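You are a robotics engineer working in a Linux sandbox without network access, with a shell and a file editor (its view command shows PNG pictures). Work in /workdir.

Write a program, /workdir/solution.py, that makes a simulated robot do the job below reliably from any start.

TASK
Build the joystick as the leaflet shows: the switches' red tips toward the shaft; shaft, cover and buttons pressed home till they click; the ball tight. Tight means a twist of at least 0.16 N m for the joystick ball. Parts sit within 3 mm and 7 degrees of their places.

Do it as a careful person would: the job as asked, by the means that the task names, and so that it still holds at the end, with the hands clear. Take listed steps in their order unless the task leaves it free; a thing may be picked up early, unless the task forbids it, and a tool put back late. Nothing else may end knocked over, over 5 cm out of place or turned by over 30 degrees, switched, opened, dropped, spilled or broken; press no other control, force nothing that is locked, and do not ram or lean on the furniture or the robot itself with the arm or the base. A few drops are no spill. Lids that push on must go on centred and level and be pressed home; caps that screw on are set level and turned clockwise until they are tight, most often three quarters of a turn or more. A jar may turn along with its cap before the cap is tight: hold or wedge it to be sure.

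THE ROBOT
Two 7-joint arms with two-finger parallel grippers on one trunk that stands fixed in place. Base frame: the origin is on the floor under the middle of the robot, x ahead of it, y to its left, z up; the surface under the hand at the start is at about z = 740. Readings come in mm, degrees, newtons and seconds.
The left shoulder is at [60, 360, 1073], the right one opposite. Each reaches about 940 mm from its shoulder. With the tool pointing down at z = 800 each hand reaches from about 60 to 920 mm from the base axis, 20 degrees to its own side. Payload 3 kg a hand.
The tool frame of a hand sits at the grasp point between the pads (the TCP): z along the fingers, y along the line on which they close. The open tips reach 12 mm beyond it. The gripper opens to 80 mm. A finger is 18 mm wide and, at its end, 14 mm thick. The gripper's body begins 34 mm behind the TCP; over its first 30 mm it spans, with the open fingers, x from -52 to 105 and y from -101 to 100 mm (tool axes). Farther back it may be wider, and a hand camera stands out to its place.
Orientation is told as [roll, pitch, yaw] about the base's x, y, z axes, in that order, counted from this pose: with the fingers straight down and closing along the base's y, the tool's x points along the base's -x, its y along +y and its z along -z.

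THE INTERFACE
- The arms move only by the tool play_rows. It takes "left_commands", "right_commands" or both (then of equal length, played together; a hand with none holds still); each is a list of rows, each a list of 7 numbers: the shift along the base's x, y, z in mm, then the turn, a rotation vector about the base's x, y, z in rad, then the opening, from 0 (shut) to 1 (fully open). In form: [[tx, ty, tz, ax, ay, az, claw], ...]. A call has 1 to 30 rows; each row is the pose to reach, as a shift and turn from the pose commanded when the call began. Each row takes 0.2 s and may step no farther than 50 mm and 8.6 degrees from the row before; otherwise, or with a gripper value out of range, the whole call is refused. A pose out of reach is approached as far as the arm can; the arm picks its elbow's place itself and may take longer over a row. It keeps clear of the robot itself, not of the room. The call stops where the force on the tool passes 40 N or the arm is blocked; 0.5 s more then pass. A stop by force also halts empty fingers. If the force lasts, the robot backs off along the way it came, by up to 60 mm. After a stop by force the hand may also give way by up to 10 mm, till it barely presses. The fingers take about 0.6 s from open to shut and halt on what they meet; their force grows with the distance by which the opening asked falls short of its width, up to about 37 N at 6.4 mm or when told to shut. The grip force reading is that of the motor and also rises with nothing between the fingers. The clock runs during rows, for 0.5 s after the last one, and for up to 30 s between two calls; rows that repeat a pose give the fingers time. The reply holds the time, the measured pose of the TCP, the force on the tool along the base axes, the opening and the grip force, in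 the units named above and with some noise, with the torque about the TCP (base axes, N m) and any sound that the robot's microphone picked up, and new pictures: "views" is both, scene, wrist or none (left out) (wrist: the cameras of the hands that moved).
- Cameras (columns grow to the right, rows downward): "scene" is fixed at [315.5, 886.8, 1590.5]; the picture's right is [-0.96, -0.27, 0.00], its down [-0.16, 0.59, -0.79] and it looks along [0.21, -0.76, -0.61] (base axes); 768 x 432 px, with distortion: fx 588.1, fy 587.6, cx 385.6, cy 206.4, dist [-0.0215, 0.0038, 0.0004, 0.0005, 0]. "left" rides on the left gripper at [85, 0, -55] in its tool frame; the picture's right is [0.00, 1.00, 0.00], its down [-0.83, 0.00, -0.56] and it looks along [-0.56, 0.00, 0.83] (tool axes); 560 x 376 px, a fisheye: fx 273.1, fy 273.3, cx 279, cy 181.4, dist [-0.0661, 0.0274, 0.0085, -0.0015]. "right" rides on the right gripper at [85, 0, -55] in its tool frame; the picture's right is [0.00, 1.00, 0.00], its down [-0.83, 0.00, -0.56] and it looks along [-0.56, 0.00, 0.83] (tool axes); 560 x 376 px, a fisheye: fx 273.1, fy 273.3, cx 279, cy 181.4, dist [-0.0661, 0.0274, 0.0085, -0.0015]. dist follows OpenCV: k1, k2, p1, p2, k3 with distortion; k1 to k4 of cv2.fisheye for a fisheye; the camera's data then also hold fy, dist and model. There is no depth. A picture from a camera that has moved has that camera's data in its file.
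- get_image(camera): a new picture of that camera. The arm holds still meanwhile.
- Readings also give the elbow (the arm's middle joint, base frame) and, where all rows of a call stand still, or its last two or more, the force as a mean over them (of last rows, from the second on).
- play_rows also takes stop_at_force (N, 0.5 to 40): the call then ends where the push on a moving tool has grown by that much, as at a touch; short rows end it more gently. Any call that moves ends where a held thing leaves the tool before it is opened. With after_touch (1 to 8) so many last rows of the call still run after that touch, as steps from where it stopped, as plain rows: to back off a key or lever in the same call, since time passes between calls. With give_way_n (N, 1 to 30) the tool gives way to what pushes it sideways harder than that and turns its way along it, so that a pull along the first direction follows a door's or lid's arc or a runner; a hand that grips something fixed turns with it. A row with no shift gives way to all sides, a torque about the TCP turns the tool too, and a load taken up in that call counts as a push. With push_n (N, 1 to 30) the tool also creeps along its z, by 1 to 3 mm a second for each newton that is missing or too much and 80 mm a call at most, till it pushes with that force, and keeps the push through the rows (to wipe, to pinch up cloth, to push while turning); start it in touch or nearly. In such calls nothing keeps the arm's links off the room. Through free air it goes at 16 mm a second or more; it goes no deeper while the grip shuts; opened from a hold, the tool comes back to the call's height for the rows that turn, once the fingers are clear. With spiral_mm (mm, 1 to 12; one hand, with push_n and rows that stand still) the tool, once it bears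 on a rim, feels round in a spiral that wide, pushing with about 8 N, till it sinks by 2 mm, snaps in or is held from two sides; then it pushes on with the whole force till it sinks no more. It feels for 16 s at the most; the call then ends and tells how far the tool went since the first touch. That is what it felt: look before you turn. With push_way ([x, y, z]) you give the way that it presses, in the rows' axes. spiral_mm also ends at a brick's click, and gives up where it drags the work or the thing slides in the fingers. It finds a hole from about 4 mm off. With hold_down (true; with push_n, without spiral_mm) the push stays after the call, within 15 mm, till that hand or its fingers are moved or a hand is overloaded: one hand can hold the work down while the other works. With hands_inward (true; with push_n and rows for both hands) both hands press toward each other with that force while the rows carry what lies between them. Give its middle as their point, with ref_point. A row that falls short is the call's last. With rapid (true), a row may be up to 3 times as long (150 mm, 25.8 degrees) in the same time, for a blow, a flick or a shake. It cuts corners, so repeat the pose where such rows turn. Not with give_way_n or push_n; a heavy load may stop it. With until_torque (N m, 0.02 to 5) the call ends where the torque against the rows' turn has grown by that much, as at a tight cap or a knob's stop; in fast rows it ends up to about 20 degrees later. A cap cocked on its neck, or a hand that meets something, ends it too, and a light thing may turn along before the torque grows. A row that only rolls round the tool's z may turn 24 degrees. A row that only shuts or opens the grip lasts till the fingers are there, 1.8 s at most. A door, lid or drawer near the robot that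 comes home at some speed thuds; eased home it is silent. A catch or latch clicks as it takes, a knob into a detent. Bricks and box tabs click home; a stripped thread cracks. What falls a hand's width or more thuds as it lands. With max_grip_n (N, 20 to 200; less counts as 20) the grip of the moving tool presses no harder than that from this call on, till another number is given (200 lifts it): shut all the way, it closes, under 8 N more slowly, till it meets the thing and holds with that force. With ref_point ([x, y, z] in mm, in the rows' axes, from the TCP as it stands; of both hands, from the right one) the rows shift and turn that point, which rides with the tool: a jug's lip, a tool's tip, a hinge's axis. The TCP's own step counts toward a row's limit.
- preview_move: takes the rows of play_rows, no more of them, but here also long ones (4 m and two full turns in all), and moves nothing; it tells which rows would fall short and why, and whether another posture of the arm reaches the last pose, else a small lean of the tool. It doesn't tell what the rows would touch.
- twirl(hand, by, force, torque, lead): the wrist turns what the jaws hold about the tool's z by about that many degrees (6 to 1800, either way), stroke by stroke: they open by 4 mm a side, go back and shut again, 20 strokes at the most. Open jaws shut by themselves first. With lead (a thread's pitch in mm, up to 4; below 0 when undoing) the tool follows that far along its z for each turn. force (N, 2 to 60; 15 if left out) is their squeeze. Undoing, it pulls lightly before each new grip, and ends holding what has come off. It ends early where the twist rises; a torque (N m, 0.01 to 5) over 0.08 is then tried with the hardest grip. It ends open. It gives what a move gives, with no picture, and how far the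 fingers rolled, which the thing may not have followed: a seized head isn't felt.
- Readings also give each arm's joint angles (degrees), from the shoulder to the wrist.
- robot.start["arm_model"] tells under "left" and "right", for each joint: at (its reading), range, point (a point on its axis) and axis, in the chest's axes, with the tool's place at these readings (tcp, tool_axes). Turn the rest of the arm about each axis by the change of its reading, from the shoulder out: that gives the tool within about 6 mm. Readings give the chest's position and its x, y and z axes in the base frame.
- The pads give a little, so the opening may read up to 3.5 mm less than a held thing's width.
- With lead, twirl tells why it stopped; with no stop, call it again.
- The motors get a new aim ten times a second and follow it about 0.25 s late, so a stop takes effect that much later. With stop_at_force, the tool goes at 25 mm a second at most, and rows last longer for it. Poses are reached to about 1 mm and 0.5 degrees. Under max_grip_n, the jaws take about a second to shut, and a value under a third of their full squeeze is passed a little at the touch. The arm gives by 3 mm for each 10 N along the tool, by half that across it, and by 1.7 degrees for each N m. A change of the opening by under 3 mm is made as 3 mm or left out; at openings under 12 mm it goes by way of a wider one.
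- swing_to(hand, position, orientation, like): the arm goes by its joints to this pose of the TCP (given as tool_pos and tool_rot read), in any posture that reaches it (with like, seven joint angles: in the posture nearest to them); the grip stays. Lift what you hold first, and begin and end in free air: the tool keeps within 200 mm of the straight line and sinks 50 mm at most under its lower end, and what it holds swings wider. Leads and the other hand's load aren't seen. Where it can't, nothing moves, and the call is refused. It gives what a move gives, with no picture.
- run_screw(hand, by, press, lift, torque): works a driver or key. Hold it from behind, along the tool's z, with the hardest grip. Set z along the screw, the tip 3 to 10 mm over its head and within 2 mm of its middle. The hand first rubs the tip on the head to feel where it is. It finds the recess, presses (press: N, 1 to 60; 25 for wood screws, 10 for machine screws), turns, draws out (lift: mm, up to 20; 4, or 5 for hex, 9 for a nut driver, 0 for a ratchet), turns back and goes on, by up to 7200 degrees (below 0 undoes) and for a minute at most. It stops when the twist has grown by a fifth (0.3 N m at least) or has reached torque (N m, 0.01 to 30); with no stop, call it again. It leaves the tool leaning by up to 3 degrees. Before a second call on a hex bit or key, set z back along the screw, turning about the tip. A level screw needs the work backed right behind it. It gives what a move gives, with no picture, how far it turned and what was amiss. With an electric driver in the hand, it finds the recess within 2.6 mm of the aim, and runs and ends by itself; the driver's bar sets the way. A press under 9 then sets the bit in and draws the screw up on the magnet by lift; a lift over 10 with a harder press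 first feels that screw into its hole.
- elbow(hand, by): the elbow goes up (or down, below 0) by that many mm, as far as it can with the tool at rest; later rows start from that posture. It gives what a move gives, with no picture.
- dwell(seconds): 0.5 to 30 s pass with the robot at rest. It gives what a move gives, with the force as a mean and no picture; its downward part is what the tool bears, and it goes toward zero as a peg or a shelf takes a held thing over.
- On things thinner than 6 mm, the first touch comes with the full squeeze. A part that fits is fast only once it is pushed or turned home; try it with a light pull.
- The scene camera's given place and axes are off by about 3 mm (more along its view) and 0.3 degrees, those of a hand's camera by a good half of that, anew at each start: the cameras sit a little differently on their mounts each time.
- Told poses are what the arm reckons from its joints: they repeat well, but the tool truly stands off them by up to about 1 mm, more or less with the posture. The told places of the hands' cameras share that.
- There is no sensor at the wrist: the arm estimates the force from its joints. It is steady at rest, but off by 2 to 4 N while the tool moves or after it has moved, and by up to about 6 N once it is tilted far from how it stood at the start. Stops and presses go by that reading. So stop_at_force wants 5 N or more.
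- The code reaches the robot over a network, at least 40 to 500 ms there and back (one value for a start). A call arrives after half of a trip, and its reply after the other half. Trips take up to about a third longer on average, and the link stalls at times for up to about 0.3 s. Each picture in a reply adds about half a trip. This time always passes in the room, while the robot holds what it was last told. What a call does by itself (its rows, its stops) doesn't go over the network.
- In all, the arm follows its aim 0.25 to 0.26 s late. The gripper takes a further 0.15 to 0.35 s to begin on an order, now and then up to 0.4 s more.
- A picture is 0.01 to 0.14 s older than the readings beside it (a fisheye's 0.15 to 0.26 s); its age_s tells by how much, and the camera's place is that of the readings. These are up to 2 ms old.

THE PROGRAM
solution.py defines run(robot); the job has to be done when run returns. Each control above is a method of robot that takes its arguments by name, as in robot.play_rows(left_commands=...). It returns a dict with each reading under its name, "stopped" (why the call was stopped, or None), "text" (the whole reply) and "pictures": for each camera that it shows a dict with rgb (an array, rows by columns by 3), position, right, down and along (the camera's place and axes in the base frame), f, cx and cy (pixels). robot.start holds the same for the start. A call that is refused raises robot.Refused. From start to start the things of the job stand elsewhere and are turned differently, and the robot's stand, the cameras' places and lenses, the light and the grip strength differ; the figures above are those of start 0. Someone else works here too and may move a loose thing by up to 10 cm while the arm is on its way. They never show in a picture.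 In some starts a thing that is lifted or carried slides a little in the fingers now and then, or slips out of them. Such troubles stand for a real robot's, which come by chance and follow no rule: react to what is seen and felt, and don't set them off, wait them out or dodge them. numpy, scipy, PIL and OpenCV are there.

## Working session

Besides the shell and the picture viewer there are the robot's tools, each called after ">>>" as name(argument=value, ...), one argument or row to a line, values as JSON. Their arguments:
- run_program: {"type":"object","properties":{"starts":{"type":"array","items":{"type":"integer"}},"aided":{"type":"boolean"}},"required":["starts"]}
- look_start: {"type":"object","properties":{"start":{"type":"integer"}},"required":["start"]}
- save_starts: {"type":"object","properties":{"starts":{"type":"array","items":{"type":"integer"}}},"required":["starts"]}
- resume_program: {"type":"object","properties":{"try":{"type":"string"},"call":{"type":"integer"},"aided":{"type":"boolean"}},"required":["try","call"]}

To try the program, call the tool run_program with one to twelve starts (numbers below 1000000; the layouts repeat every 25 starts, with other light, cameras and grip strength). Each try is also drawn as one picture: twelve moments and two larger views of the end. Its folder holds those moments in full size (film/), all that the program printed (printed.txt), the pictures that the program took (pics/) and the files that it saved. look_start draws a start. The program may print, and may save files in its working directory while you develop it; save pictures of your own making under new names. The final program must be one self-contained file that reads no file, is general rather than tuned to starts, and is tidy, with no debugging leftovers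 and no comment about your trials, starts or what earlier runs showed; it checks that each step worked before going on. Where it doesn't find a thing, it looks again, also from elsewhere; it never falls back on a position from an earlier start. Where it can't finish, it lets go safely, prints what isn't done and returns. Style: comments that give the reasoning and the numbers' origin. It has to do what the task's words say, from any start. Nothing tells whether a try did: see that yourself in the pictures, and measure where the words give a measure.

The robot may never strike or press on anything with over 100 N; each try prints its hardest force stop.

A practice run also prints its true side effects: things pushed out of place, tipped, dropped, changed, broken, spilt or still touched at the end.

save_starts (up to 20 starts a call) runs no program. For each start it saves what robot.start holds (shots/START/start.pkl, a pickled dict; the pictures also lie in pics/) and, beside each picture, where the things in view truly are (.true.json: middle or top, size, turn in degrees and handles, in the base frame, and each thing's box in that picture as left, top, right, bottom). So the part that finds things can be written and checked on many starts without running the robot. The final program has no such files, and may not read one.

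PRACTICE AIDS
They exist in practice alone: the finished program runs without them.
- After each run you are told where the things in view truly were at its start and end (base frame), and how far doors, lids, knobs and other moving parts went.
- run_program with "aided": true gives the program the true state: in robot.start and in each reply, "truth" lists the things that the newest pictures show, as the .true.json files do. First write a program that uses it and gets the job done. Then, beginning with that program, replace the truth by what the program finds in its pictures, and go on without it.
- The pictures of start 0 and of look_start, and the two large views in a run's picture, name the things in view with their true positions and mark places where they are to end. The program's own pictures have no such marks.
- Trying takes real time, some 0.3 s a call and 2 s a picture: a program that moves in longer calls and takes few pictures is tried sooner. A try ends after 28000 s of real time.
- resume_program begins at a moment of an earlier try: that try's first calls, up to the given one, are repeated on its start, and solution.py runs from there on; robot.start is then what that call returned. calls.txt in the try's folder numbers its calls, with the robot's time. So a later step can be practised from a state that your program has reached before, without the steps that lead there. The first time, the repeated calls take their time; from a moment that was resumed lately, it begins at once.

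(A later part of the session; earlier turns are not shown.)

```bash
cd /workdir && ls src dev && wc -l src/*.py && cat src/a_geometry.py src/b_parts.py
```

```text
dev:
bench.pkl
build.sh
cal0.pkl
cam.py
col.py
drops.py
gallery.py
kin.py
lib0.py
lib1.py
main.py
meas.py
meas2.py
meas3.py
mont.py
mover.py
rebench.py
show.py
slides.py
stats.py
sub.py
summ.py
surv.pkl
t1.py
t10.py
t11.py
t2.py
t3.py
t4.py
t5.py
t6.py
t7.py
t8.py
t9.py
tail.py
tail_survey.py
util.py
vw.py

src:
a_geometry.py
b_parts.py
c_vision.py
d_finding.py
e_arm.py
f_bench.py
g_planning.py
h_job.py
  137 src/a_geometry.py
  199 src/b_parts.py
  237 src/c_vision.py
   95 src/d_finding.py
  164 src/e_arm.py
  100 src/f_bench.py
  207 src/g_planning.py
  388 src/h_job.py
 1527 total
"""Builds the joystick kit in the order of its leaflet.

The right hand does the assembly; the left one only fetches what the right cannot reach.
Every part is found in the hand cameras by fitting its edges, is measured again once it is
in the fingers, and is checked in its seat. Lengths are in mm, angles in degrees.
"""
from collections import namedtuple
from dataclasses import dataclass, field
from functools import lru_cache
from itertools import islice

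import cv2
import numpy as np
from scipy import ndimage
from scipy.spatial.transform import Rotation

# ------------------------------------------------------------------------------ geometry

X, Y, Z = np.eye(3)


def unit(v):
    return v / (np.linalg.norm(v, axis=-1, keepdims=True) + 1e-12)


def wrap(angle, period=360):
    return (angle + period / 2) % period - period / 2


def turn(axis, angle):
    return Rotation.from_rotvec(np.radians(angle) * np.asarray(axis, float)).as_matrix()


def bearing(v):
    return np.degrees(np.arctan2(v[1], v[0]))


def apart(a, b):
    """Distance of two points, seen from above."""
    return np.hypot(a[0] - b[0], a[1] - b[1])


class Pose:
    """A rotation R and a position p. `a @ b` chains poses, `a @ points` maps points."""

    def __init__(self, R=np.eye(3), p=(0, 0, 0)):
        self.R, self.p = R, np.array(p, float)

    def __matmul__(self, other):
        if isinstance(other, Pose):
            return Pose(self.R @ other.R, self.R @ other.p + self.p)
        return np.asarray(other, float) @ self.R.T + self.p

    def __add__(self, shift):
        return Pose(self.R, self.p + shift)

    @property
    def inverse(self):
        return Pose(self.R.T, -self.p @ self.R)

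    @property
    def yaw(self):
        return bearing(self.R[:, 0])

    @property
    def tilt(self):
        return np.degrees(np.arccos(np.clip(self.R[2, 2], -1, 1)))

    def stepped(self, step, about):
        """This pose shifted by step[:3] and turned by the rotation vector step[3:]."""
        Q = Rotation.from_rotvec(step[3:]).as_matrix()
        return Pose(Q @ self.R, Q @ (self.p - about) + about + step[:3])

    def step_to(self, other):
        return np.r_[other.p - self.p, Rotation.from_matrix(other.R @ self.R.T).as_rotvec()]


def upright(x=0, y=0, z=0, yaw=0):
    return Pose(turn(Z, yaw), (x, y, z))


@dataclass
class Solid:
    """A box or a cylinder along z: half its size in x and y, and its span in z."""
    half: tuple
    span: tuple
    at: tuple = (0, 0)
    round: bool = False

    def hides(self, start, eye, grow=0.0):
        """Which of the lines of sight from `start` to `eye` pass through the solid."""
        o = start - (*self.at, sum(self.span) / 2)
        d = unit(eye - start) + 1e-9
        half = np.array([*self.half, (self.span[1] - self.span[0]) / 2]) + grow
        near, far = -o / d - half / abs(d), -o / d + half / abs(d)
        if self.round:
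            a = d[:, 0] ** 2 + d[:, 1] ** 2
            middle = -(o[:, 0] * d[:, 0] + o[:, 1] * d[:, 1]) / a
            chord = middle ** 2 - (o[:, 0] ** 2 + o[:, 1] ** 2 - half[0] ** 2) / a
            chord = np.sign(chord) * np.sqrt(abs(chord))
            near[:, 0], far[:, 0] = middle - chord, middle + chord
        return far.min(1) > np.maximum(near.max(1), 0) + 0.5

    def skin(self, pitch):
        """Points on the surface, about `pitch` apart."""
        def spread(lo, hi):
            return np.linspace(lo, hi, int(np.ceil((hi - lo) / pitch)) + 1)
        x, y, z = np.meshgrid(spread(-self.half[0], self.half[0]),
                              spread(-self.half[1], self.half[1]), spread(*self.span))
        outer = np.ones(x.shape, bool)
        outer[1:-1, 1:-1, 1:-1] = False
        x, y, z = x[outer], y[outer], z[outer]
        if self.round:
            squeeze = np.maximum(abs(x), abs(y)) / (np.hypot(x, y) + 1e-9)
            x, y = x * squeeze, y * squeeze
        return np.c_[x + self.at[0], y + self.at[1], z]


def box(half_x, half_y, z0, z1, x=0, y=0):
    return Solid((half_x, half_y), (z0, z1), (x, y))


def drum(r, z0, z1, x=0, y=0):
    return Solid((r, r), (z0, z1), (x, y), True)


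def hand_solids(opening):
    """The gripper in its tool frame, from the data sheet and from the other hand's camera:
    finger tips, finger links, body, the drive behind it, the camera and the wrist."""
    fingers = [box(half_x, depth / 2, z0, z1, y=side * (opening + depth) / 2)
               for side in (-1, 1)
               for half_x, depth, z0, z1 in ((9.5, 14, -6, 12), (11, 21, -16, -6),
                                             (11, 27, -35, -16))]
    return fingers + [box(23, 103, -60, -34), box(32, 103, -130, -60),
                      box(14, 20, -82, -44, x=-41), box(22, 16, -85, -42, x=92),
                      drum(50, -260, -130)]


# --------------------------------------------------------------------------- the kit's parts
# Sizes were measured on the kit with the hand cameras. A part's frame has its origin in the
# middle of its underside, and z up as it sits in the finished joystick.

# Colour mixes (R, G, B) that are high on a part and low on the mat and on the wooden top.
ANY = (0, 0, 0)  # no colour of its own: any change counts as an edge
WHITE, GREEN, DARK = (1, 0, 0), (0, 1, 0), (-0.6, -0.6, 0)
RED, YELLOW, BLUE = (0.8, -1, 0), (0.4, 0.4, -1.2), (-0.5, -0.7, 0.7)

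# Ranges of log(R/G), log(B/G) and log(G), each less that of the mat in the same picture, so that
# neither the light nor a camera's colour cast counts.
COLOURS = {
    'mat': ((-0.13, 0.13), (-0.12, 0.13), (-9, 9)),
    'wood': ((0.13, 0.6), (-0.3, -0.03), (-9, 9)),
    'board': ((-9, -0.22), (-9, 0), (-9, 9)),
    'grey': ((0.12, 0.4), (0.04, 0.3), (-1.3, 9)),
    'cream': ((0.03, 0.4), (-0.05, 0.3), (-0.6, 9)),
    'black': ((0.1, 0.55), (-0.1, 0.35), (-9, -0.1)),
    'red': ((0.48, 9), (-0.5, 0.4), (-9, 9)),
    'yellow': ((0, 0.7), (-9, -0.24), (-9, 9)),
    'blue': ((-9, 0.3), (0.33, 9), (-9, 9)),
}


def edge_rows(points, along, face_a, face_b, tone, crease):
    """Edge samples: place, direction, the normals of the two faces that meet there, the colour
    inside the outline, and whether the edge also shows where both faces are in view."""
    columns = (points, along, face_a, face_b, tone, [crease])
    return np.hstack([np.broadcast_to(c, (len(points), np.shape(c)[-1])) for c in columns])


def line(a, b, face_a, face_b, tone=ANY, crease=False, trim=1.5):
    a, b = np.array(a, float), np.array(b, float)
    length = np.linalg.norm(b - a)
    t = np.linspace(trim, length - trim, int(np.clip(length / 2, 3, 16)))
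    return edge_rows(a + t[:, None] * unit(b - a), unit(b - a), face_a, face_b, tone, crease)


def frame(half_x, half_y, z, tone=ANY, crease=False, x=0, y=0, face=1, trim=1.5, wall=1):
    """The four edges of a box's top (face 1) or bottom (-1), or of a square hole (wall -1)."""
    middle = np.array([x, y, z])
    return np.vstack([line(middle + s * out * a - along * b, middle + s * out * a + along * b,
                           wall * s * out, face * Z, tone, crease, trim)
                      for out, along, a, b in ((X, Y, half_x, half_y), (Y, X, half_y, half_x))
                      for s in (-1, 1)])


def rim(r, z, tone=ANY, crease=False, x=0, y=0, face=1, wall=1):
    """The edge of a cylinder's top (face 1) or bottom (-1), or of a bore (wall -1)."""
    a = np.linspace(0, 2 * np.pi, int(np.clip(3 * r, 16, 48)), endpoint=False)
    out = np.c_[np.cos(a), np.sin(a), 0 * a]
    return edge_rows(out * r + (x, y, z), np.cross(Z, out), wall * out, face * Z, tone, crease)


def dots(r, z, x=0, y=0):
    """Points in a circle on a level face, at which its colour is checked."""
    a = np.radians(np.arange(0, 360, 30))
    return np.c_[x + r * np.cos(a), y + r * np.sin(a), np.full(12, z + 0.5)]


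def ring_edges(r, bore, height, tone):
    return [edges for z, face in ((height, 1), (0, -1))
            for edges in (rim(r, z, tone, face=face), rim(bore, z, ANY, True, face=face, wall=-1))]


@dataclass(eq=False)
class Kind:
    """What a part looks like and how much room it takes."""
    name: str
    solids: list
    edges: list
    # The patch of one colour by which the part is noticed: its place and radius, the mix of
    # logarithms of R, G and B in which it stands out, and half of how much it usually does.
    spot: tuple
    marks: list  # (colour, points on the part that have it)
    flanks: list = field(default_factory=list)  # (radius, z0, z1, tone) of its round sides
    sphere: tuple = None  # (radius, z of the middle, tone)
    symmetry: float = 0  # it looks the same after this turn about z; 0: after any turn
    count: int = 1

    def __post_init__(self):
        self.edges = np.vstack(self.edges) if self.edges else np.zeros((0, 16))
        self.skin = np.vstack([solid.skin(3) for solid in self.solids])
        self.middle = (self.skin.min(0) + self.skin.max(0)) / 2
        self.radius = np.linalg.norm(self.skin[:, :2] - self.middle[:2], axis=1).max()

    def outline(self, eye):
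        """The edges that show from `eye`, in the part's frame: place, direction, outward
        direction and tone."""
        sight = unit(eye - self.edges[:, :3])
        a, b = self.edges[:, 6:9], self.edges[:, 9:12]
        a_seen, b_seen = (np.sum(n * sight, 1) > 0.05 for n in (a, b))
        crease = a_seen & b_seen
        rows = np.c_[self.edges[:, :6], a + b, self.edges[:, 12:15] * ~crease[:, None]]
        rows = [rows[(a_seen ^ b_seen) | (crease & (self.edges[:, 15] > 0))]]
        level = np.hypot(eye[0], eye[1])
        for r, z0, z1, tone in self.flanks:
            if level > r + 0.3 * abs(eye[2]):
                for side in (-1, 1):
                    out = turn(Z, bearing(eye) + side * np.degrees(np.arccos(r / level))) @ X
                    rows.append([[*(out * r + Z * z), *Z, *out, *tone]
                                 for z in np.linspace(z0 + 1, z1 - 1, int(min(12, (z1 - z0) / 2)))])
        if self.sphere:
            r, z, tone = self.sphere
            w, sink = unit(eye - Z * z), r / np.linalg.norm(eye - Z * z)
            u = unit(np.cross(w, (0.6, 0.8, 0.01)))
            a = np.linspace(0, 2 * np.pi, 48, endpoint=False)[:, None]
            across = u * np.cos(a) + np.cross(w, u) * np.sin(a)
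            out = across * np.sqrt(1 - sink ** 2) + w * sink
            rows.append(np.c_[out * r + Z * z, np.cross(w, across), out, np.tile(tone, (48, 1))])
            rows = np.vstack(rows)
        else:
            rows = np.vstack(rows)
            start = rows[:, :3] + 0.3 * rows[:, 6:9] * (1, 1, 0) + 0.3 * unit(eye - rows[:, :3])
            rows = rows[~np.any([s.hides(start, eye, -0.3) for s in self.solids], 0)]
        return rows[:, :3], rows[:, 3:6], rows[:, 6:9], rows[:, 9:12]


# The base's frame is under its socket, with x toward the buttons' end.
BOARD_Z, BRACKET_Z, SOCKET_Z, SOCKET_OFFSET = 15.0, 18.6, 20.8, 24.5
POCKET_R = 27.15  # from the socket to the middle of a switch's pocket


def bracket_edges():
    """The side walls of the four pockets: white on the green board."""
    rows = []
    for quarter in range(4):
        for side in (-1, 1):
            Q = turn(Z, 90 * quarter) @ np.diag([1, side, 1])
            for z, face in ((BRACKET_Z, Z), (BOARD_Z, -Z)):
                for a, b, out in (((18.9, 14.25), (35.4, 14.25), -Y), ((19.5, 16.6), (37.7, 16.6), Y),
                                  ((37.7, 10.5), (37.7, 16.6), X)):
                    rows.append(line(Q @ (*a, z), Q @ (*b, z), Q @ out, face, WHITE, trim=1))
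    return rows


BASE = Kind('base', [box(76, 53, 0, BOARD_Z, x=SOCKET_OFFSET), drum(10.8, BOARD_Z, SOCKET_Z)],
            [*bracket_edges(), rim(10.8, SOCKET_Z, WHITE), rim(10.8, BOARD_Z, WHITE, face=-1),
             frame(5.2, 5.2, SOCKET_Z, WHITE, wall=-1, trim=1),
             frame(69.4, 45.3, BOARD_Z, GREEN, True, x=SOCKET_OFFSET, trim=6)],
            spot=((54, 0, BOARD_Z), 44, (-1, 1, 0), 0.3), marks=[('board', dots(20, BOARD_Z, 65))],
            symmetry=360)
# The red tip is on the switch's +y side.
SWITCH = Kind('switch', [box(14, 7.9, 0, 10.3), box(4, 1.7, 3, 8, y=9.6)],
              [frame(14, 7.9, 10.3, ANY, True), frame(4, 1.7, 8, RED, y=9.6, trim=0.8)],
              spot=((0, 0, 10.3), 9, (0, -1, 1), 0.07),
              marks=[('grey', dots(5, 10.3)), ('red', dots(0.4, 7.7, y=9.8))], symmetry=360, count=4)
# From below: square foot, flange, rod, thread. The flange's underside is the origin.
SHAFT = Kind('shaft', [box(5, 5, -6.5, 0), drum(14, 0, 3.3), drum(4.5, 3.3, 49), drum(3, 49, 58)],
             [rim(14, 3.3, ANY, True)],
             flanks=[(4.5, 16, 48, ANY), (3, 51, 58, ANY)],
             spot=((0, 0, 3.3), 13, (0, -1, 1), 0.08), marks=[('grey', dots(10, 3.3))])
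BUSH = Kind('bush', [drum(10.85, 0, 13.5)], ring_edges(10.85, 4.8, 13.5, RED),
            flanks=[(10.85, 0, 13.5, RED)], spot=((0, 0, 11), 11, (1, -1, 0), 0.3),
            marks=[('red', dots(8, 13.5))])
# The cover's frame is under its collar, with x toward the buttons' holes.
COVER_Z, COLLAR_Z, HOLES = 36.3, 47.0, ((66, 21), (66, -21))
COVER = Kind('cover', [box(76.2, 53.2, 0, COVER_Z, x=SOCKET_OFFSET), drum(20.8, COVER_Z, COLLAR_Z)],
             [frame(76.2, 53.2, COVER_Z, ANY, True, x=SOCKET_OFFSET, trim=8),
              rim(20.8, COLLAR_Z, DARK), rim(20.8, COVER_Z, DARK, face=-1),
              rim(8.2, COLLAR_Z, ANY, True, wall=-1),
              *[rim(12, COVER_Z, ANY, True, x, y, wall=-1) for x, y in HOLES]],
             spot=((0, 0, 44), 21, (-0.5, -0.5, 0), 0.3),
             marks=[('cream', dots(36, COVER_Z)), ('cream', dots(20, COVER_Z, 66, 21))], symmetry=360)
BUTTON = Kind('button', [drum(11.6, 0, 18.5), drum(14.6, 18.5, 24), drum(11.4, 24, 27.5)],
              [rim(14.6, 24, YELLOW, True), rim(11.6, 0, YELLOW, face=-1)],
              flanks=[(11.6, 0, 16, YELLOW), (14.6, 18.5, 24, YELLOW)],
              spot=((0, 0, 22), 15, (0, 1, -1), 0.2), marks=[('yellow', dots(8, 27.5))], count=2)
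WASHER = Kind('washer', [drum(18.95, 0, 3)], ring_edges(18.95, 5.05, 3, DARK),
              spot=((0, 0, 3), 19, (-0.5, -0.5, 0), 0.3), marks=[('black', dots(13, 3))])
SLEEVE = Kind('sleeve', [drum(7.9, 0, 12.3)], ring_edges(7.9, 5.1, 12.3, BLUE),
              flanks=[(7.9, 0, 12.3, BLUE)], spot=((0, 0, 10), 8, (-1, 0, 1), 0.25),
              marks=[('blue', dots(6.5, 12.3))])
BALL = Kind('ball', [drum(17.5, 0, 26), drum(13, 26, 33)], [], sphere=(17.2, 15.5, BLUE),
            spot=((0, 0, 15.5), 18, (-1, 0, 1), 0.4), marks=[('blue', dots(9, 33))])
# The wooden block holds the shaft in a pedestal at its origin and the washer on a ridge.
BLOCK_Z, RIDGE_X = 11.0, 63.0
BLOCK = Kind('block', [box(22, 22, 0, BLOCK_Z), box(32, 21, 0, 3, x=53),
                       box(9, 20, 3, BLOCK_Z, x=RIDGE_X)],
             [frame(22, 22, BLOCK_Z, ANY, True, trim=5),
              *[line((25, 21 * s, 3), (84, 21 * s, 3), s * Y, Z, ANY, True) for s in (-1, 1)],
              line((84, -21, 3), (84, 21, 3), X, Z, ANY, True)],
             spot=((RIDGE_X, 0, BLOCK_Z + 3), 19, (-0.5, -0.5, 0), 0.3),
             marks=[('wood', dots(18.5, BLOCK_Z)), ('black', dots(13, BLOCK_Z + 3, RIDGE_X))],
             symmetry=360)


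@dataclass(eq=False)
class Thing:
    kind: Kind
    pose: Pose
    score: float = 1.0  # the share of its edges that the pictures bear out
    seated: bool = False

    @property
    def middle(self):
        return self.pose @ self.kind.middle
```

```bash
cd /workdir && cat src/c_vision.py src/d_finding.py
```

```text
# -------------------------------------------------------------------------------- seeing

LENS_CIRCLE = 270  # px from the picture's middle; the fisheye's corners are black
EDGE_CONTRAST = 0.018  # least change per px, as a share of the brightness, that is an edge

# Edges as found in a view: their places, by how many px each moves per mm, how many px off and
# how clearly it was found, and the share of them that is in view.
Edges = namedtuple('Edges', 'points gain miss clear share')


def shade(rgb):
    """log(R/G), log(B/G) and log(G); the 8 keeps the grain of dark pixels from counting."""
    return np.log(rgb + 8) @ np.float32([[1, 0, 0], [-1, -1, 1], [0, 1, 0]])


def sample(image, uv, how=cv2.INTER_LINEAR):
    return cv2.remap(image, uv.astype(np.float32), None, how, borderMode=cv2.BORDER_REPLICATE)


class View:
    """One picture of a hand camera, with what hides things in it."""

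    def __init__(self, picture, mount, tool, opening, held=None):
        self.rgb = picture['rgb'].astype(np.float32)
        # Blur mixes light, not grey values: undoing much of the gamma keeps edges in their place.
        self.light = 128 * (self.rgb / 128) ** 1.5
        u, _, vt = np.linalg.svd(np.array([picture[k] for k in ('right', 'down', 'along')]).T)
        self.told = Pose(u @ vt, picture['position'])
        self.pose = self.told @ mount
        self.focal = np.array([picture['f'], picture['fy']])
        self.centre = np.array([picture['cx'], picture['cy']])
        self.dist = picture['dist']
        self.tool = tool
        self.hand = hand_solids(opening)[:7]
        self.held = [Thing(held.kind, tool @ held.pose)] if held else []
        # The mat is the one large thing of a dull green: green exceeds red by a tenth or so.
        shades = shade(self.rgb[::4, ::4].reshape(-1, 3))
        mat = shades[(shades[:, 0] > -0.35) & (shades[:, 0] < -0.02) & (shades[:, 1] < -0.1)]
        self.mat = np.median(mat, 0) if len(mat) > 200 else np.array([-0.14, -0.28, 4.8])

    def stretch(self, angle):
        return 1 + angle ** 2 * np.polyval(self.dist[::-1], angle ** 2)

    def pixels(self, points):
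        q = (points - self.pose.p) @ self.pose.R
        r = np.hypot(q[..., 0], q[..., 1]) + 1e-9
        angle = np.minimum(np.arctan2(r, q[..., 2]), 1.4)
        return q[..., :2] * (angle * self.stretch(angle) / r)[..., None] * self.focal + self.centre

    def colours(self, points):
        uv = self.pixels(points)
        return sample(self.rgb, uv) if uv.ndim == 3 else sample(self.rgb, uv[None])[0]

    def has_colour(self, rgb, *names):
        shades = shade(rgb) - self.mat
        return np.any([np.all((shades > low) & (shades < high), axis=-1)
                       for low, high in (np.array(COLOURS[name]).T for name in names)], 0)

    def shows(self, points, others=()):
        """Which points are in the picture, and behind neither the hand nor one of `others`."""
        uv = self.pixels(points)
        seen = ((np.linalg.norm(uv - self.centre, axis=1) < LENS_CIRCLE)
                & np.all((uv > 4) & (uv < np.array(self.rgb.shape[1::-1]) - 5), axis=1))
        for pose, solids, grow in [(self.tool, self.hand, 1.5),
                                   *[(t.pose, t.kind.solids, 0.4) for t in (*others, *self.held)]]:
            start, eye = pose.inverse @ points[seen], pose.inverse @ self.pose.p
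            seen[seen] = ~np.any([s.hides(start, eye, grow) for s in solids], 0)
        return seen

    def outline(self, kind, pose):
        """A part's edges: their places, pixels, outward normals in the picture, and tones."""
        points, along, out, tones = kind.outline(pose.inverse @ self.pose.p)
        points = pose @ points
        uv = self.pixels(points)
        normal = unit(self.pixels(points + 0.1 * along @ pose.R.T) - uv)[:, ::-1] * (1, -1)
        outward = self.pixels(points + 0.1 * out @ pose.R.T) - uv
        return points, uv, normal * np.sign(np.sum(normal * outward, 1))[:, None], tones

    def measure(self, kind, pose, reach, others=()):
        """Looks for each of a part's edges within `reach` px of where the pose puts it."""
        points, uv, normal, tones = self.outline(kind, pose)
        seen = self.shows(points, others)
        if not seen.any():
            return Edges(np.zeros((0, 3)), np.zeros((0, 3)), np.zeros(0), np.zeros(0), 0.0)
        points, uv, normal, tones = points[seen], uv[seen], normal[seen], tones[seen]
        steps = np.arange(-reach - 2, reach + 2.01, 0.25)
        across = uv[:, None] + steps[:, None] * normal[:, None]
        along = normal[:, None, ::-1] * (1, -1)
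        profile = np.mean([sample(self.light, across + k * along, cv2.INTER_CUBIC)
                           for k in (-0.7, 0, 0.7)], 0)
        slope = 4 * ndimage.gaussian_filter1d(profile, 2, axis=1, order=1)
        strength = edge_strength(-slope, tones[:, None]) / (profile.mean((1, 2))[:, None] + 30)
        # Of two edges of like strength, the one nearer to where the model has it wins.
        peak = np.argmax((strength * (1 - 0.3 * abs(steps) / reach))[:, 8:-8], axis=1) + 8
        rows = np.arange(len(peak))
        peak += np.sign(strength[rows, peak + 1] - strength[rows, peak - 1]).astype(int) * (
            strength[rows, peak] < np.maximum(strength[rows, peak - 1], strength[rows, peak + 1]))
        before, top, after = (strength[rows, peak + k] for k in (-1, 0, 1))
        miss = steps[peak] + 0.125 * np.clip(
            (before - after) / np.minimum(before - 2 * top + after, -1e-9), -2, 2)
        clear = (top >= np.maximum(before, after)) * np.clip(top / EDGE_CONTRAST - 1, 0, 1)
        gain = np.stack([np.sum((self.pixels(points + 0.1 * axis) - uv) * normal, 1) * 10
                         for axis in (X, Y, Z)], axis=1)
        return Edges(points, gain, miss, clear, seen.mean())


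def edge_strength(change, tones):
    """How much of a change in colour, outside to inside, speaks for an edge of these tones."""
    return np.where(tones.any(-1), np.einsum('...k,...k', change, tones.astype(np.float32)),
                    np.sqrt(np.einsum('...k,...k', change, change) / 3))


def robust_step(rows, miss, clear, reach, spread, offset):
    """A Gauss-Newton step that discounts stray edges. `spread` is how far each unknown may lie
    from its first guess (0: it is known), and `offset` how far it has gone already."""
    free = spread > 0
    rows, prior = rows[:, free], 1 / spread[free] ** 2
    step = np.zeros(free.sum())
    for _ in range(4):
        # Neighbouring samples of an edge share their errors, so each counts as good to 1 px.
        weight = clear / (1 + ((miss - rows @ step) / (0.3 * reach)) ** 2)
        step = np.linalg.solve(rows.T * weight @ rows + np.diag(prior),
                               rows.T @ (weight * miss) - prior * offset[free])
    full = np.zeros(len(spread))
    full[free] = step
    return full


def fit(views, kind, pose, shift=(8, 8, 0), twist=(0, 0, 10), reaches=(4, 3, 2, 1.5), others=(),
        axes=np.eye(3)):
    """Moves a part's model onto its edges in the views, by about `shift` along `axes` and
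    `twist` about them at the most. Returns the part with its score."""
    spread = np.r_[shift, np.radians(twist)]
    offset = np.zeros(6)
    for reach in reaches:
        found = [view.measure(kind, pose, reach, others) for view in views]
        points, gain, miss, clear = map(np.concatenate, list(zip(*found))[:4])
        if len(points) < 8 or max(edges.share for edges in found) < 0.25:
            return Thing(kind, pose, 0.0)
        middle = pose @ kind.middle
        rows = np.c_[gain @ axes, np.cross(points - middle, gain) @ axes]
        step = robust_step(rows, miss, clear, reach, spread, offset)
        offset += step
        pose = pose.stepped(np.r_[axes @ step[:3], axes @ step[3:]], middle)
    return Thing(kind, pose, np.mean(clear * (abs(miss - rows @ step) < 1)))


def colour_match(views, thing, others=()):
    """1 if the part has its colours at three quarters of its marks or more, else less."""
    match = 1.0
    for name, points in thing.kind.marks:
        points = thing.pose @ points
        hits = np.concatenate([view.has_colour(view.colours(points), name)
                               [view.shows(points, [thing, *others])] for view in views])
        # A mark that is out of sight counts for a little less than one that is borne out.
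        match = min(match, hits.mean() / 0.75 if len(hits) else 0.9)
    return match


def calibrate(views, base):
    """Finds how the camera truly sits on its mount. A fault of the mount turns along with the
    hand and the base does not, so views of the base from several sides tell them apart. That
    leaves out the height, which is why the base's height has to be known."""
    spread = np.r_[5, 5, 0, 0, 0, 0.1, 2, 2, 2, np.radians([0.25] * 3)]
    mount, offset = Pose(), np.zeros(12)
    for reach in (6, 5, 4, 3, 2, 1.5, 1.5):
        rows, misses, clears = [], [], []
        for view in views:
            view.pose = view.told @ mount
            points, gain, miss, clear = view.measure(BASE, base, reach)[:4]
            rows.append(np.c_[gain, np.cross(points - base.p, gain), -gain @ view.pose.R,
                              -np.cross(points - view.pose.p, gain) @ view.pose.R])
            misses.append(miss)
            clears.append(clear)
        step = robust_step(np.vstack(rows), np.concatenate(misses), np.concatenate(clears),
                           reach, spread, offset)
        offset += step
        base = base.stepped(step[:6], base.p)
        mount = mount @ Pose().stepped(step[6:], np.zeros(3))
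    for view in views:
        view.pose = view.told @ mount
    return mount, base


def search(view, kind, pose, pivot, span):
    """The best of a coarse grid of turns about the vertical through `pivot` and of shifts of up
    to `span`: a start from which the fit finds its way."""
    px_per_mm = view.focal[0] / np.linalg.norm(pivot - view.pose.p)
    blur = 2.5  # px to either side of an edge at which its colours are compared
    grid = np.arange(-span, span + 0.1, span / np.ceil(span * px_per_mm / blur))
    shifts = np.array([(x, y, 0) for x in grid for y in grid])
    reach = kind.radius + apart(kind.middle, kind.spot[0])
    turns = np.arange(0, kind.symmetry or 1, min(12, np.degrees(2 * blur / px_per_mm / reach)))
    best = (-np.inf, pose)
    for angle in turns:
        turned = pose.stepped(np.r_[0, 0, 0, Z * np.radians(angle)], pivot)
        points, uv, normal, tones = view.outline(kind, turned)
        uv = uv + (view.pixels(pivot + shifts) - view.pixels(pivot))[:, None]
        inside, outside = (sample(view.rgb, uv + side * blur * normal) for side in (-1, 1))
        contrast = edge_strength(inside - outside, tones) / (inside[..., 1] + outside[..., 1] + 60)
        merit = np.clip(contrast * 10, -0.5, 1).mean(1)
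        if merit.max() > best[0]:
            best = (merit.max(), turned + shifts[merit.argmax()])
    return best[1]


class TopView:
    """A view redrawn as a map of a level plane."""
    CELL = 2.0

    def __init__(self, view, z, xs, ys, others=()):
        self.view = view
        self.points = np.stack([*np.meshgrid(xs, ys, indexing='ij'),
                                np.full((len(xs), len(ys)), z)], axis=-1)
        self.rgb = view.colours(self.points)
        coarse = self.points[::2, ::2]
        seen = view.shows(coarse.reshape(-1, 3), others).reshape(coarse.shape[:2])
        self.seen = np.kron(ndimage.binary_erosion(seen), np.ones((2, 2), bool))[:len(xs), :len(ys)]

    def spots(self, radius, mix, least):
        """Places where a disc stands out from the ring round it, the clearest first."""
        cells = radius / self.CELL
        r = np.hypot(*np.ogrid[-int(1.5 * cells + 1):int(1.5 * cells + 1) + 1,
                               -int(1.5 * cells + 1):int(1.5 * cells + 1) + 1])
        tone, seen = np.log(self.rgb + 8) @ np.float32(mix), self.seen.astype(np.float32)
        means, known = [], self.seen
        for patch in (r < 0.9 * cells, (r > 1.15 * cells) & (r < 1.5 * cells + 1)):
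            patch = np.float32(patch / patch.sum())
            share = cv2.filter2D(seen, -1, patch, borderType=cv2.BORDER_CONSTANT)
            means.append(cv2.filter2D(tone * seen, -1, patch, borderType=cv2.BORDER_CONSTANT)
                         / (share + 1e-6))
            known = known & (share > 0.6)
        merit = (means[0] - means[1]) * known
        peaks = (merit > least) & (merit == ndimage.maximum_filter(merit, int(2 * cells) | 1))
        return self.points[peaks][np.argsort(-merit[peaks])]


# ------------------------------------------------------------------------------- finding

LOOSE_KINDS = (COVER, BLOCK, SHAFT, WASHER, BALL, BUTTON, BUSH, SLEEVE, SWITCH)
SURE = 0.45  # the score from which a part counts as found


def top_view(view, z):
    """A level plane as far as the camera looks down on it at more than about 35 degrees."""
    size = 1.3 * (view.pose.p[2] - z)
    middle = view.pose.p + 0.3 * size * view.pose.R[:, 2]
    return TopView(view, z, *(c + np.arange(-size, size, TopView.CELL) for c in middle[:2]))


def rest_heights(kind, table):
    """The shaft and the washer come on the block. A washer that was dropped lies flat."""
    return [table + rise for rise in {SHAFT: [BLOCK_Z], WASHER: [BLOCK_Z, 0]}.get(kind, [0])]


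def refit(views, thing, lift=0.0, reaches=(4, 3, 2, 1.5), others=()):
    """Fits a part that rests where it is: it may have shifted and turned. Rounded edges seem
    up to `lift` off their height; the fit allows for that, but the part keeps its height."""
    seen = fit(views, thing.kind, thing.pose, (8, 8, lift), (0, 0, 10 * bool(thing.kind.symmetry)),
               reaches, others)
    seen.pose = Pose(Rotation.from_matrix(seen.pose.R).as_matrix(), (*seen.pose.p[:2], thing.pose.p[2]))
    return seen


def vouch(views, guess, reaches):
    """Fits a guess, and scores it by its colours as well as by its edges."""
    thing = refit(views, guess, reaches=reaches)
    thing.score *= colour_match(views, thing)
    return thing


def could_be(view, guess, pivot):
    """A quick test that spares the search: each of the part's colours shows near `pivot`."""
    for name, points in guess.kind.marks:
        size = np.linalg.norm(guess.pose @ points - pivot, axis=1).max() + 4
        x, y = np.meshgrid(*[np.linspace(-size, size, 25)] * 2)
        near = view.colours(pivot + np.stack([x, y, 0 * x], -1))
        if view.has_colour(near, name).sum() < 3:
            return False
    return True


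def notice(view, kinds, table):
    """Everything in one view that looks like a part of these kinds."""
    top, found = top_view(view, table + 12), []
    for kind in kinds:
        spot, radius, mix, least = kind.spot
        for place in top.spots(radius, mix, least):
            for z in rest_heights(kind, table):
                ray = place - view.pose.p
                pivot = view.pose.p + ray * (z + spot[2] - view.pose.p[2]) / ray[2]
                guess = Thing(kind, Pose(p=pivot - spot))
                if not could_be(view, guess, pivot):
                    continue
                start = search(view, kind, guess.pose, pivot, 3 + radius / 4)
                # A switch's outline is nearly the same both ways round; its tip's colour decides.
                for angle in (0, np.pi) if kind is SWITCH else (0,):
                    guess.pose = start.stepped(np.r_[0, 0, 0, Z * angle], pivot)
                    found.append(vouch([view], guess, (3, 2, 1.5)))
    return [thing for thing in found if thing.score > SURE]


def identify(views, kinds, table):
    """The parts that hold up in all the views, the likeliest first. Printed pictures of parts,
    as on the leaflet, don't: they are not at the height of the table, so they seem to wander."""
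    things = []
    for guess in sorted((t for v in views for t in notice(v, kinds, table)), key=lambda t: -t.score):
        if not any(t.kind is guess.kind and apart(t.middle, guess.middle) < 5
                   and abs(wrap(t.pose.yaw - guess.pose.yaw)) < 20 for t in things):
            things.append(vouch(views, guess, (3, 2, 2)))
    return sorted((t for t in things if t.score > 0.7 * SURE), key=lambda t: -t.score)


def choose(candidates, present):
    """The likeliest of the candidates: as many of each kind as the kit has, and none where
    something else is. The shaft and the washer stand on the block, so they may overlap it."""
    chosen = list(present)
    for thing in candidates:
        rivals = [other for other in chosen
                  if BLOCK not in (thing.kind, other.kind) or {thing.kind, other.kind}.isdisjoint({SHAFT, WASHER})]
        if (thing.score > SURE and sum(t.kind is thing.kind for t in chosen) < thing.kind.count
                and not any(overlap(thing, other) for other in rivals)):
            chosen.append(thing)
    return chosen


def overlap(a, b):
    """Whether the middle of one part lies over or under the other."""
    return any(solid.hides(two.pose.inverse @ (one.middle - 200 * Z)[None],
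                           two.pose.inverse @ (one.middle + 200 * Z), 2)[0]
               for one, two in ((a, b), (b, a)) for solid in two.kind.solids)
```

```bash
cd /workdir && cat src/e_arm.py src/f_bench.py
```

```text
# -------------------------------------------------------------------------------- the arms

DOWN = np.diag([-1.0, 1.0, -1.0])  # the tool's axes at roll = pitch = yaw = 0
CAMERA = np.array([85.0, 0.0, -55.0])  # its place in the tool frame
WIDE = 80.0  # the gripper's full opening
ROW_TURN = 8.0  # a row may turn by 8.6 degrees


class Trouble(Exception):
    """A step did not go as planned."""


def facing(yaw, lean=0):
    """A tool orientation. At yaw 0 the camera is on the robot's side of the fingers; a lean
    turns the fingers toward the camera's side."""
    return turn(Z, yaw) @ turn(Y, lean) @ DOWN


def swing_and_yaw(R):
    """Splits a tool orientation into a yaw and the swing (a rotation vector) that follows it."""
    axis = np.cross(-Z, R[:, 2])
    swing = unit(axis) * np.arctan2(np.linalg.norm(axis), -R[2, 2])
    return swing, bearing((Rotation.from_rotvec(-swing).as_matrix() @ R @ DOWN)[:, 0])


# The right elbow swings out by up to 130 mm as the hand turns, and drifts, and there is a wall on
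# that side. So before each part the arm takes up a posture with its elbow tucked in. These joint
# angles come from the arm model.
REST, TUCKED = Pose(facing(45), (600, -250, 950)), (40, 10.5, -29, 125.5, 8, 45, -39)


class Arm:
    """One arm. Rows count from the pose last commanded, so that pose is kept as `aim`."""

    def __init__(self, robot, side):
        self.robot, self.side = robot, side
        self.sign = 1 if side == 'left' else -1
        self.shoulder = np.array([60.0, 360.0 * self.sign, 1073.0])
        self.mid_roll = -45 if side == 'left' else 37  # 45 by the arm model; 8 less when tucked in
        self.mount = Pose()  # how the camera sits off its told place
        self.held = None  # the part in the fingers, with its pose in the tool frame
        self.clicks = 0  # how many have been heard so far
        self.stopped = None  # why a call was last stopped
        # Where it waits for the other arm. The right one keeps its elbow off the wall there.
        self.parking = Pose(facing(0), (340, 400, 1055)) if side == 'left' else REST + (0, -120, 30)
        self.note(robot.start)
        self.aim, self.opening = self.tool, WIDE

    def note(self, reply):
        self.reply = reply
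        angles = reply[self.side + '_tool_rot']
        self.tool = Pose(Rotation.from_euler('xyz', angles, degrees=True).as_matrix() @ DOWN,
                         reply[self.side + '_tool_pos'])
        self.width = reply[self.side + '_width']
        self.clicks += any(word in line for line in reply['text'].splitlines()
                           if line.startswith('heard') for word in ('snap', 'click'))
        if self.held and (self.width < 4 or 'left the tool' in reply['text']):
            lost, self.held, self.aim = self.held, None, self.tool
            raise Trouble(f'the {lost.kind.name} slipped out of the fingers')

    def wrist_roll(self, pose):
        """About how far the last joint is from the middle of its range of 2 x 164 degrees."""
        return wrap(swing_and_yaw(pose.R)[1] - bearing(pose.p - self.shoulder) - self.mid_roll)

    def spare_reach(self, pose):
        """How much farther the arm could stretch. By the arm model the wrist's joints cross
        207 mm behind the TCP and 88 mm to the side, and 719 mm from the shoulder at most."""
        wrist = (pose @ (0, 0, -207) - self.shoulder) @ pose.R
        return 719 - np.hypot(np.hypot(wrist[0], wrist[1]) - 88, wrist[2])

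    def reaches(self, pose):
        return self.spare_reach(pose) > 4 and abs(self.wrist_roll(pose)) < 157

    def within_reach(self, pose):
        """The pose, drawn toward the shoulder as far as is needed."""
        while self.spare_reach(pose) < 8:
            pose = pose + 5 * unit((self.shoulder - pose.p) * (1, 1, 0))
        return pose

    def path(self, start, end, step):
        """Poses in a straight line, turning the way round that the wrist allows."""
        (swing0, yaw0), (swing1, yaw1) = swing_and_yaw(start.R), swing_and_yaw(end.R)
        roll = (self.wrist_roll(end) - self.wrist_roll(start)
                + bearing(end.p - self.shoulder) - bearing(start.p - self.shoulder))
        spin = np.hypot(roll, np.degrees(np.linalg.norm(swing1 - swing0)))
        n = int(max(1, np.ceil(np.linalg.norm(end.p - start.p) / step), np.ceil(spin / ROW_TURN)))
        # Half steps at both ends keep the hand from jerking what it carries.
        shares = np.r_[0.5, np.arange(1, n), n - 0.5, n] / n if n > 1 else [1.0]
        return [Pose(Rotation.from_rotvec(swing0 + t * (swing1 - swing0)).as_matrix()
                     @ facing(yaw0 + t * roll), start.p + t * (end.p - start.p)) for t in shares]

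    def rows(self, poses):
        return {self.side + '_commands': [np.r_[self.aim.step_to(pose), self.opening / WIDE].tolist()
                                          for pose in poses]}

    def confirms(self, *poses):
        """Whether the robot's own preview finds the way through these poses in reach."""
        way = [pose for a, b in zip((self.aim, *poses), poses) for pose in self.path(a, b, 45)]
        way = way[::-(len(way) // 30 + 1)][::-1]
        return 'fall short' not in self.robot.preview_move(**self.rows(way))['text']

    def play(self, poses, **options):
        """Runs through the poses. Returns False if the call was stopped on the way."""
        for first in range(0, len(poses), 30):
            self.note(self.robot.play_rows(**self.rows(poses[first:first + 30]), views='none',
                                           **options))
            self.aim = poses[first:first + 30][-1]
            if self.reply['stopped']:
                self.aim, self.stopped = self.tool, self.reply['stopped']
                if 'leant on' in self.reply['text']:
                    self.note(self.robot.elbow(hand=self.side, by=100))
                return False
        return True

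    def move(self, pose):
        """A straight move through free air."""
        if np.allclose(pose.p, self.aim.p, atol=0.2) and np.allclose(pose.R, self.aim.R, atol=0.002):
            return
        for _ in range(2):
            if not self.play(self.path(self.aim, pose, 20 if self.held else 45)):
                raise Trouble(f'the {self.side} arm was stopped: {self.stopped}')
            if np.linalg.norm(self.tool.p - pose.p) < 2.5:
                # After a stop the commanded pose is known only roughly. In free air the hand
                # scatters about it by half a millimetre, so a running mean finds it again.
                self.aim = self.aim.stepped(0.2 * self.aim.step_to(self.tool), self.aim.p)
                return
            self.aim = self.tool
        raise Trouble(f'the {self.side} arm falls short of {pose.p.round()}')

    def lower(self, goal, force=8, step=3):
        """Goes down to the goal, or till it meets this force. Returns whether it did meet it."""
        start = self.aim
        if self.play(self.path(start, goal, step), stop_at_force=force):
            return False
        share = (start.p[2] - self.tool.p[2]) / (start.p[2] - goal.p[2])
        self.aim = Pose(goal.R, start.p + share * (goal.p - start.p))
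        return True

    def press(self, force):
        """Presses down with this force, and eases off. The arm gives by about 0.5 mm a newton."""
        if not self.lower(self.aim + Z * -(8 + 0.5 * force), force, step=1):
            self.play([self.aim + Z * (self.tool.p[2] - self.aim.p[2])])

    def swing(self, pose, joints):
        """Takes up the posture nearest to these joint angles."""
        angles = Rotation.from_matrix(pose.R @ DOWN).as_euler('xyz', degrees=True)
        self.note(self.robot.swing_to(hand=self.side, position=pose.p.tolist(),
                                      orientation=angles.tolist(), like=list(joints)))
        self.aim = self.tool if self.reply['stopped'] else pose

    def set_opening(self, opening):
        if opening != self.opening:
            self.opening = opening
            self.play([self.aim] * 3)

    def settle(self):
        """After a quick move the hand creeps for a moment, and a picture is 0.25 s old."""
        self.note(self.robot.dwell(seconds=0.7))

    def look(self):
        self.settle()
        picture = self.robot.get_image(camera=self.side)['pictures'][self.side]
        return View(picture, self.mount, self.tool, self.width, self.held)


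# ---------------------------------------------------------------------------- the workplace

MARGINS = (2, 4, 7, 11)  # free room round the hand, from barely enough to ample


def disc(radius):
    return np.uint8(np.hypot(*np.ogrid[-radius:radius + 1, -radius:radius + 1]) <= radius + 0.3)


@lru_cache
def hand_skin(opening, pitch):
    solids = hand_solids(opening)
    return np.vstack([s.skin(pitch) for s in solids[:6]] + [s.skin(max(pitch, 6)) for s in solids[6:]])


class Bench:
    """The parts that were found, and a map, 1 mm a cell, of how high everything else stands."""
    SIZE = (780, 1120)

    def __init__(self, base):
        self.base = base
        self.things = [base]
        self.table = base.pose.p[2]
        self.corner = base.middle[:2] - (330, 560)
        self.clutter = np.zeros(self.SIZE, np.float32)
        self.mat = np.zeros(self.SIZE, bool)

    def loose(self, kind):
        return [thing for thing in self.things if thing.kind is kind and not thing.seated]

    def cells(self, points):
        cells = np.clip(points[..., :2] - self.corner, 0, np.array(self.SIZE) - 1).astype(int)
        return cells[..., 0], cells[..., 1]

    def move_base(self, pose):
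        """What has been built so far goes along with the base."""
        change = pose @ self.base.pose.inverse
        for thing in self.things:
            if thing.seated:
                moved = change @ thing.pose
                thing.pose = upright(*moved.p, moved.yaw)

    def map_clutter(self, views):
        """Whatever has neither the mat's colour nor the table's, and is no known part, is in the
        way. Pictures don't tell how high it is, so the map assumes the worst that is likely."""
        xs, ys = (c + np.arange(0, n, TopView.CELL) for c, n in zip(self.corner, self.SIZE))
        seen = bare = mat = 0
        for view in views:
            top = TopView(view, self.table, xs, ys, self.things)
            clear = top.seen & (top.rgb.max(-1) < 250)  # glare takes the colour away
            seen = seen + clear
            bare = bare + (clear & view.has_colour(top.rgb, 'mat', 'wood'))
            mat = mat + (clear & view.has_colour(top.rgb, 'mat'))
        mat = ndimage.binary_opening(ndimage.binary_closing(2 * mat > seen, disc(8)), disc(12))
        clutter = ndimage.binary_opening(bare < 0.5 * seen, disc(3))
        # The leaflet is a wide thing behind the base. Some of its pictures have the table's
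        # colour, so fewer views suffice to show it. It leans back by 35 degrees: it rises by
        # 1.45 mm for each mm behind its foot.
        paper = ndimage.binary_opening(bare < 0.7 * seen, disc(2))
        paper[xs < self.base.middle[0] + 60] = False
        labels, _ = ndimage.label(ndimage.binary_dilation(paper, disc(3)))
        paper &= np.isin(labels, [n + 1 for n, (_, across) in enumerate(ndimage.find_objects(labels))
                                  if (across.stop - across.start) * TopView.CELL > 200])
        behind = np.cumsum(np.maximum.accumulate(paper, 0), 0) * TopView.CELL
        # Other things lie flat. What hides the table all along the mat's right side is a wall.
        heights = np.maximum(np.minimum(1.45 * behind, 290), 24 * clutter)
        heights[:, (clutter[mat.any(1)].mean(0) > 0.85) & (ys < self.base.middle[1])] = 290
        # The mat is a rectangle, whatever hides parts of it.
        mat = np.outer(mat.sum(1) > 0.2 * mat.sum(1).max(), mat.sum(0) > 0.2 * mat.sum(0).max())
        cell = np.ones((int(TopView.CELL),) * 2, bool)
        self.clutter, self.mat = np.kron(heights, cell).astype(np.float32), np.kron(mat, cell)


class Obstacles:
    """The heights that a hand has to stay above, for each of the margins."""

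    def __init__(self, bench, without=()):
        self.bench = bench
        heights = bench.clutter.copy()
        for thing in bench.things:
            if thing not in without:
                points = thing.pose @ thing.kind.skin
                np.maximum.at(heights, bench.cells(points), points[:, 2] - bench.table)
        self.heights = []
        for margin in MARGINS:
            grown = cv2.dilate(heights, disc(margin))
            self.heights.append(bench.table + np.where(grown > 0, grown + 1 + margin / 3, 1))

    def rise(self, points, level=-1):
        """By how much the points would have to rise to keep that margin."""
        return np.max(self.heights[level][self.bench.cells(points)] - points[..., 2])

    def room(self, points):
        """How many of the margins the points keep."""
        return next((n for n in range(len(MARGINS)) if self.rise(points, n) > 0), len(MARGINS))

    def hand_room(self, tool, *openings):
        return self.room(tool @ np.vstack([hand_skin(opening, 3) for opening in openings]))
```

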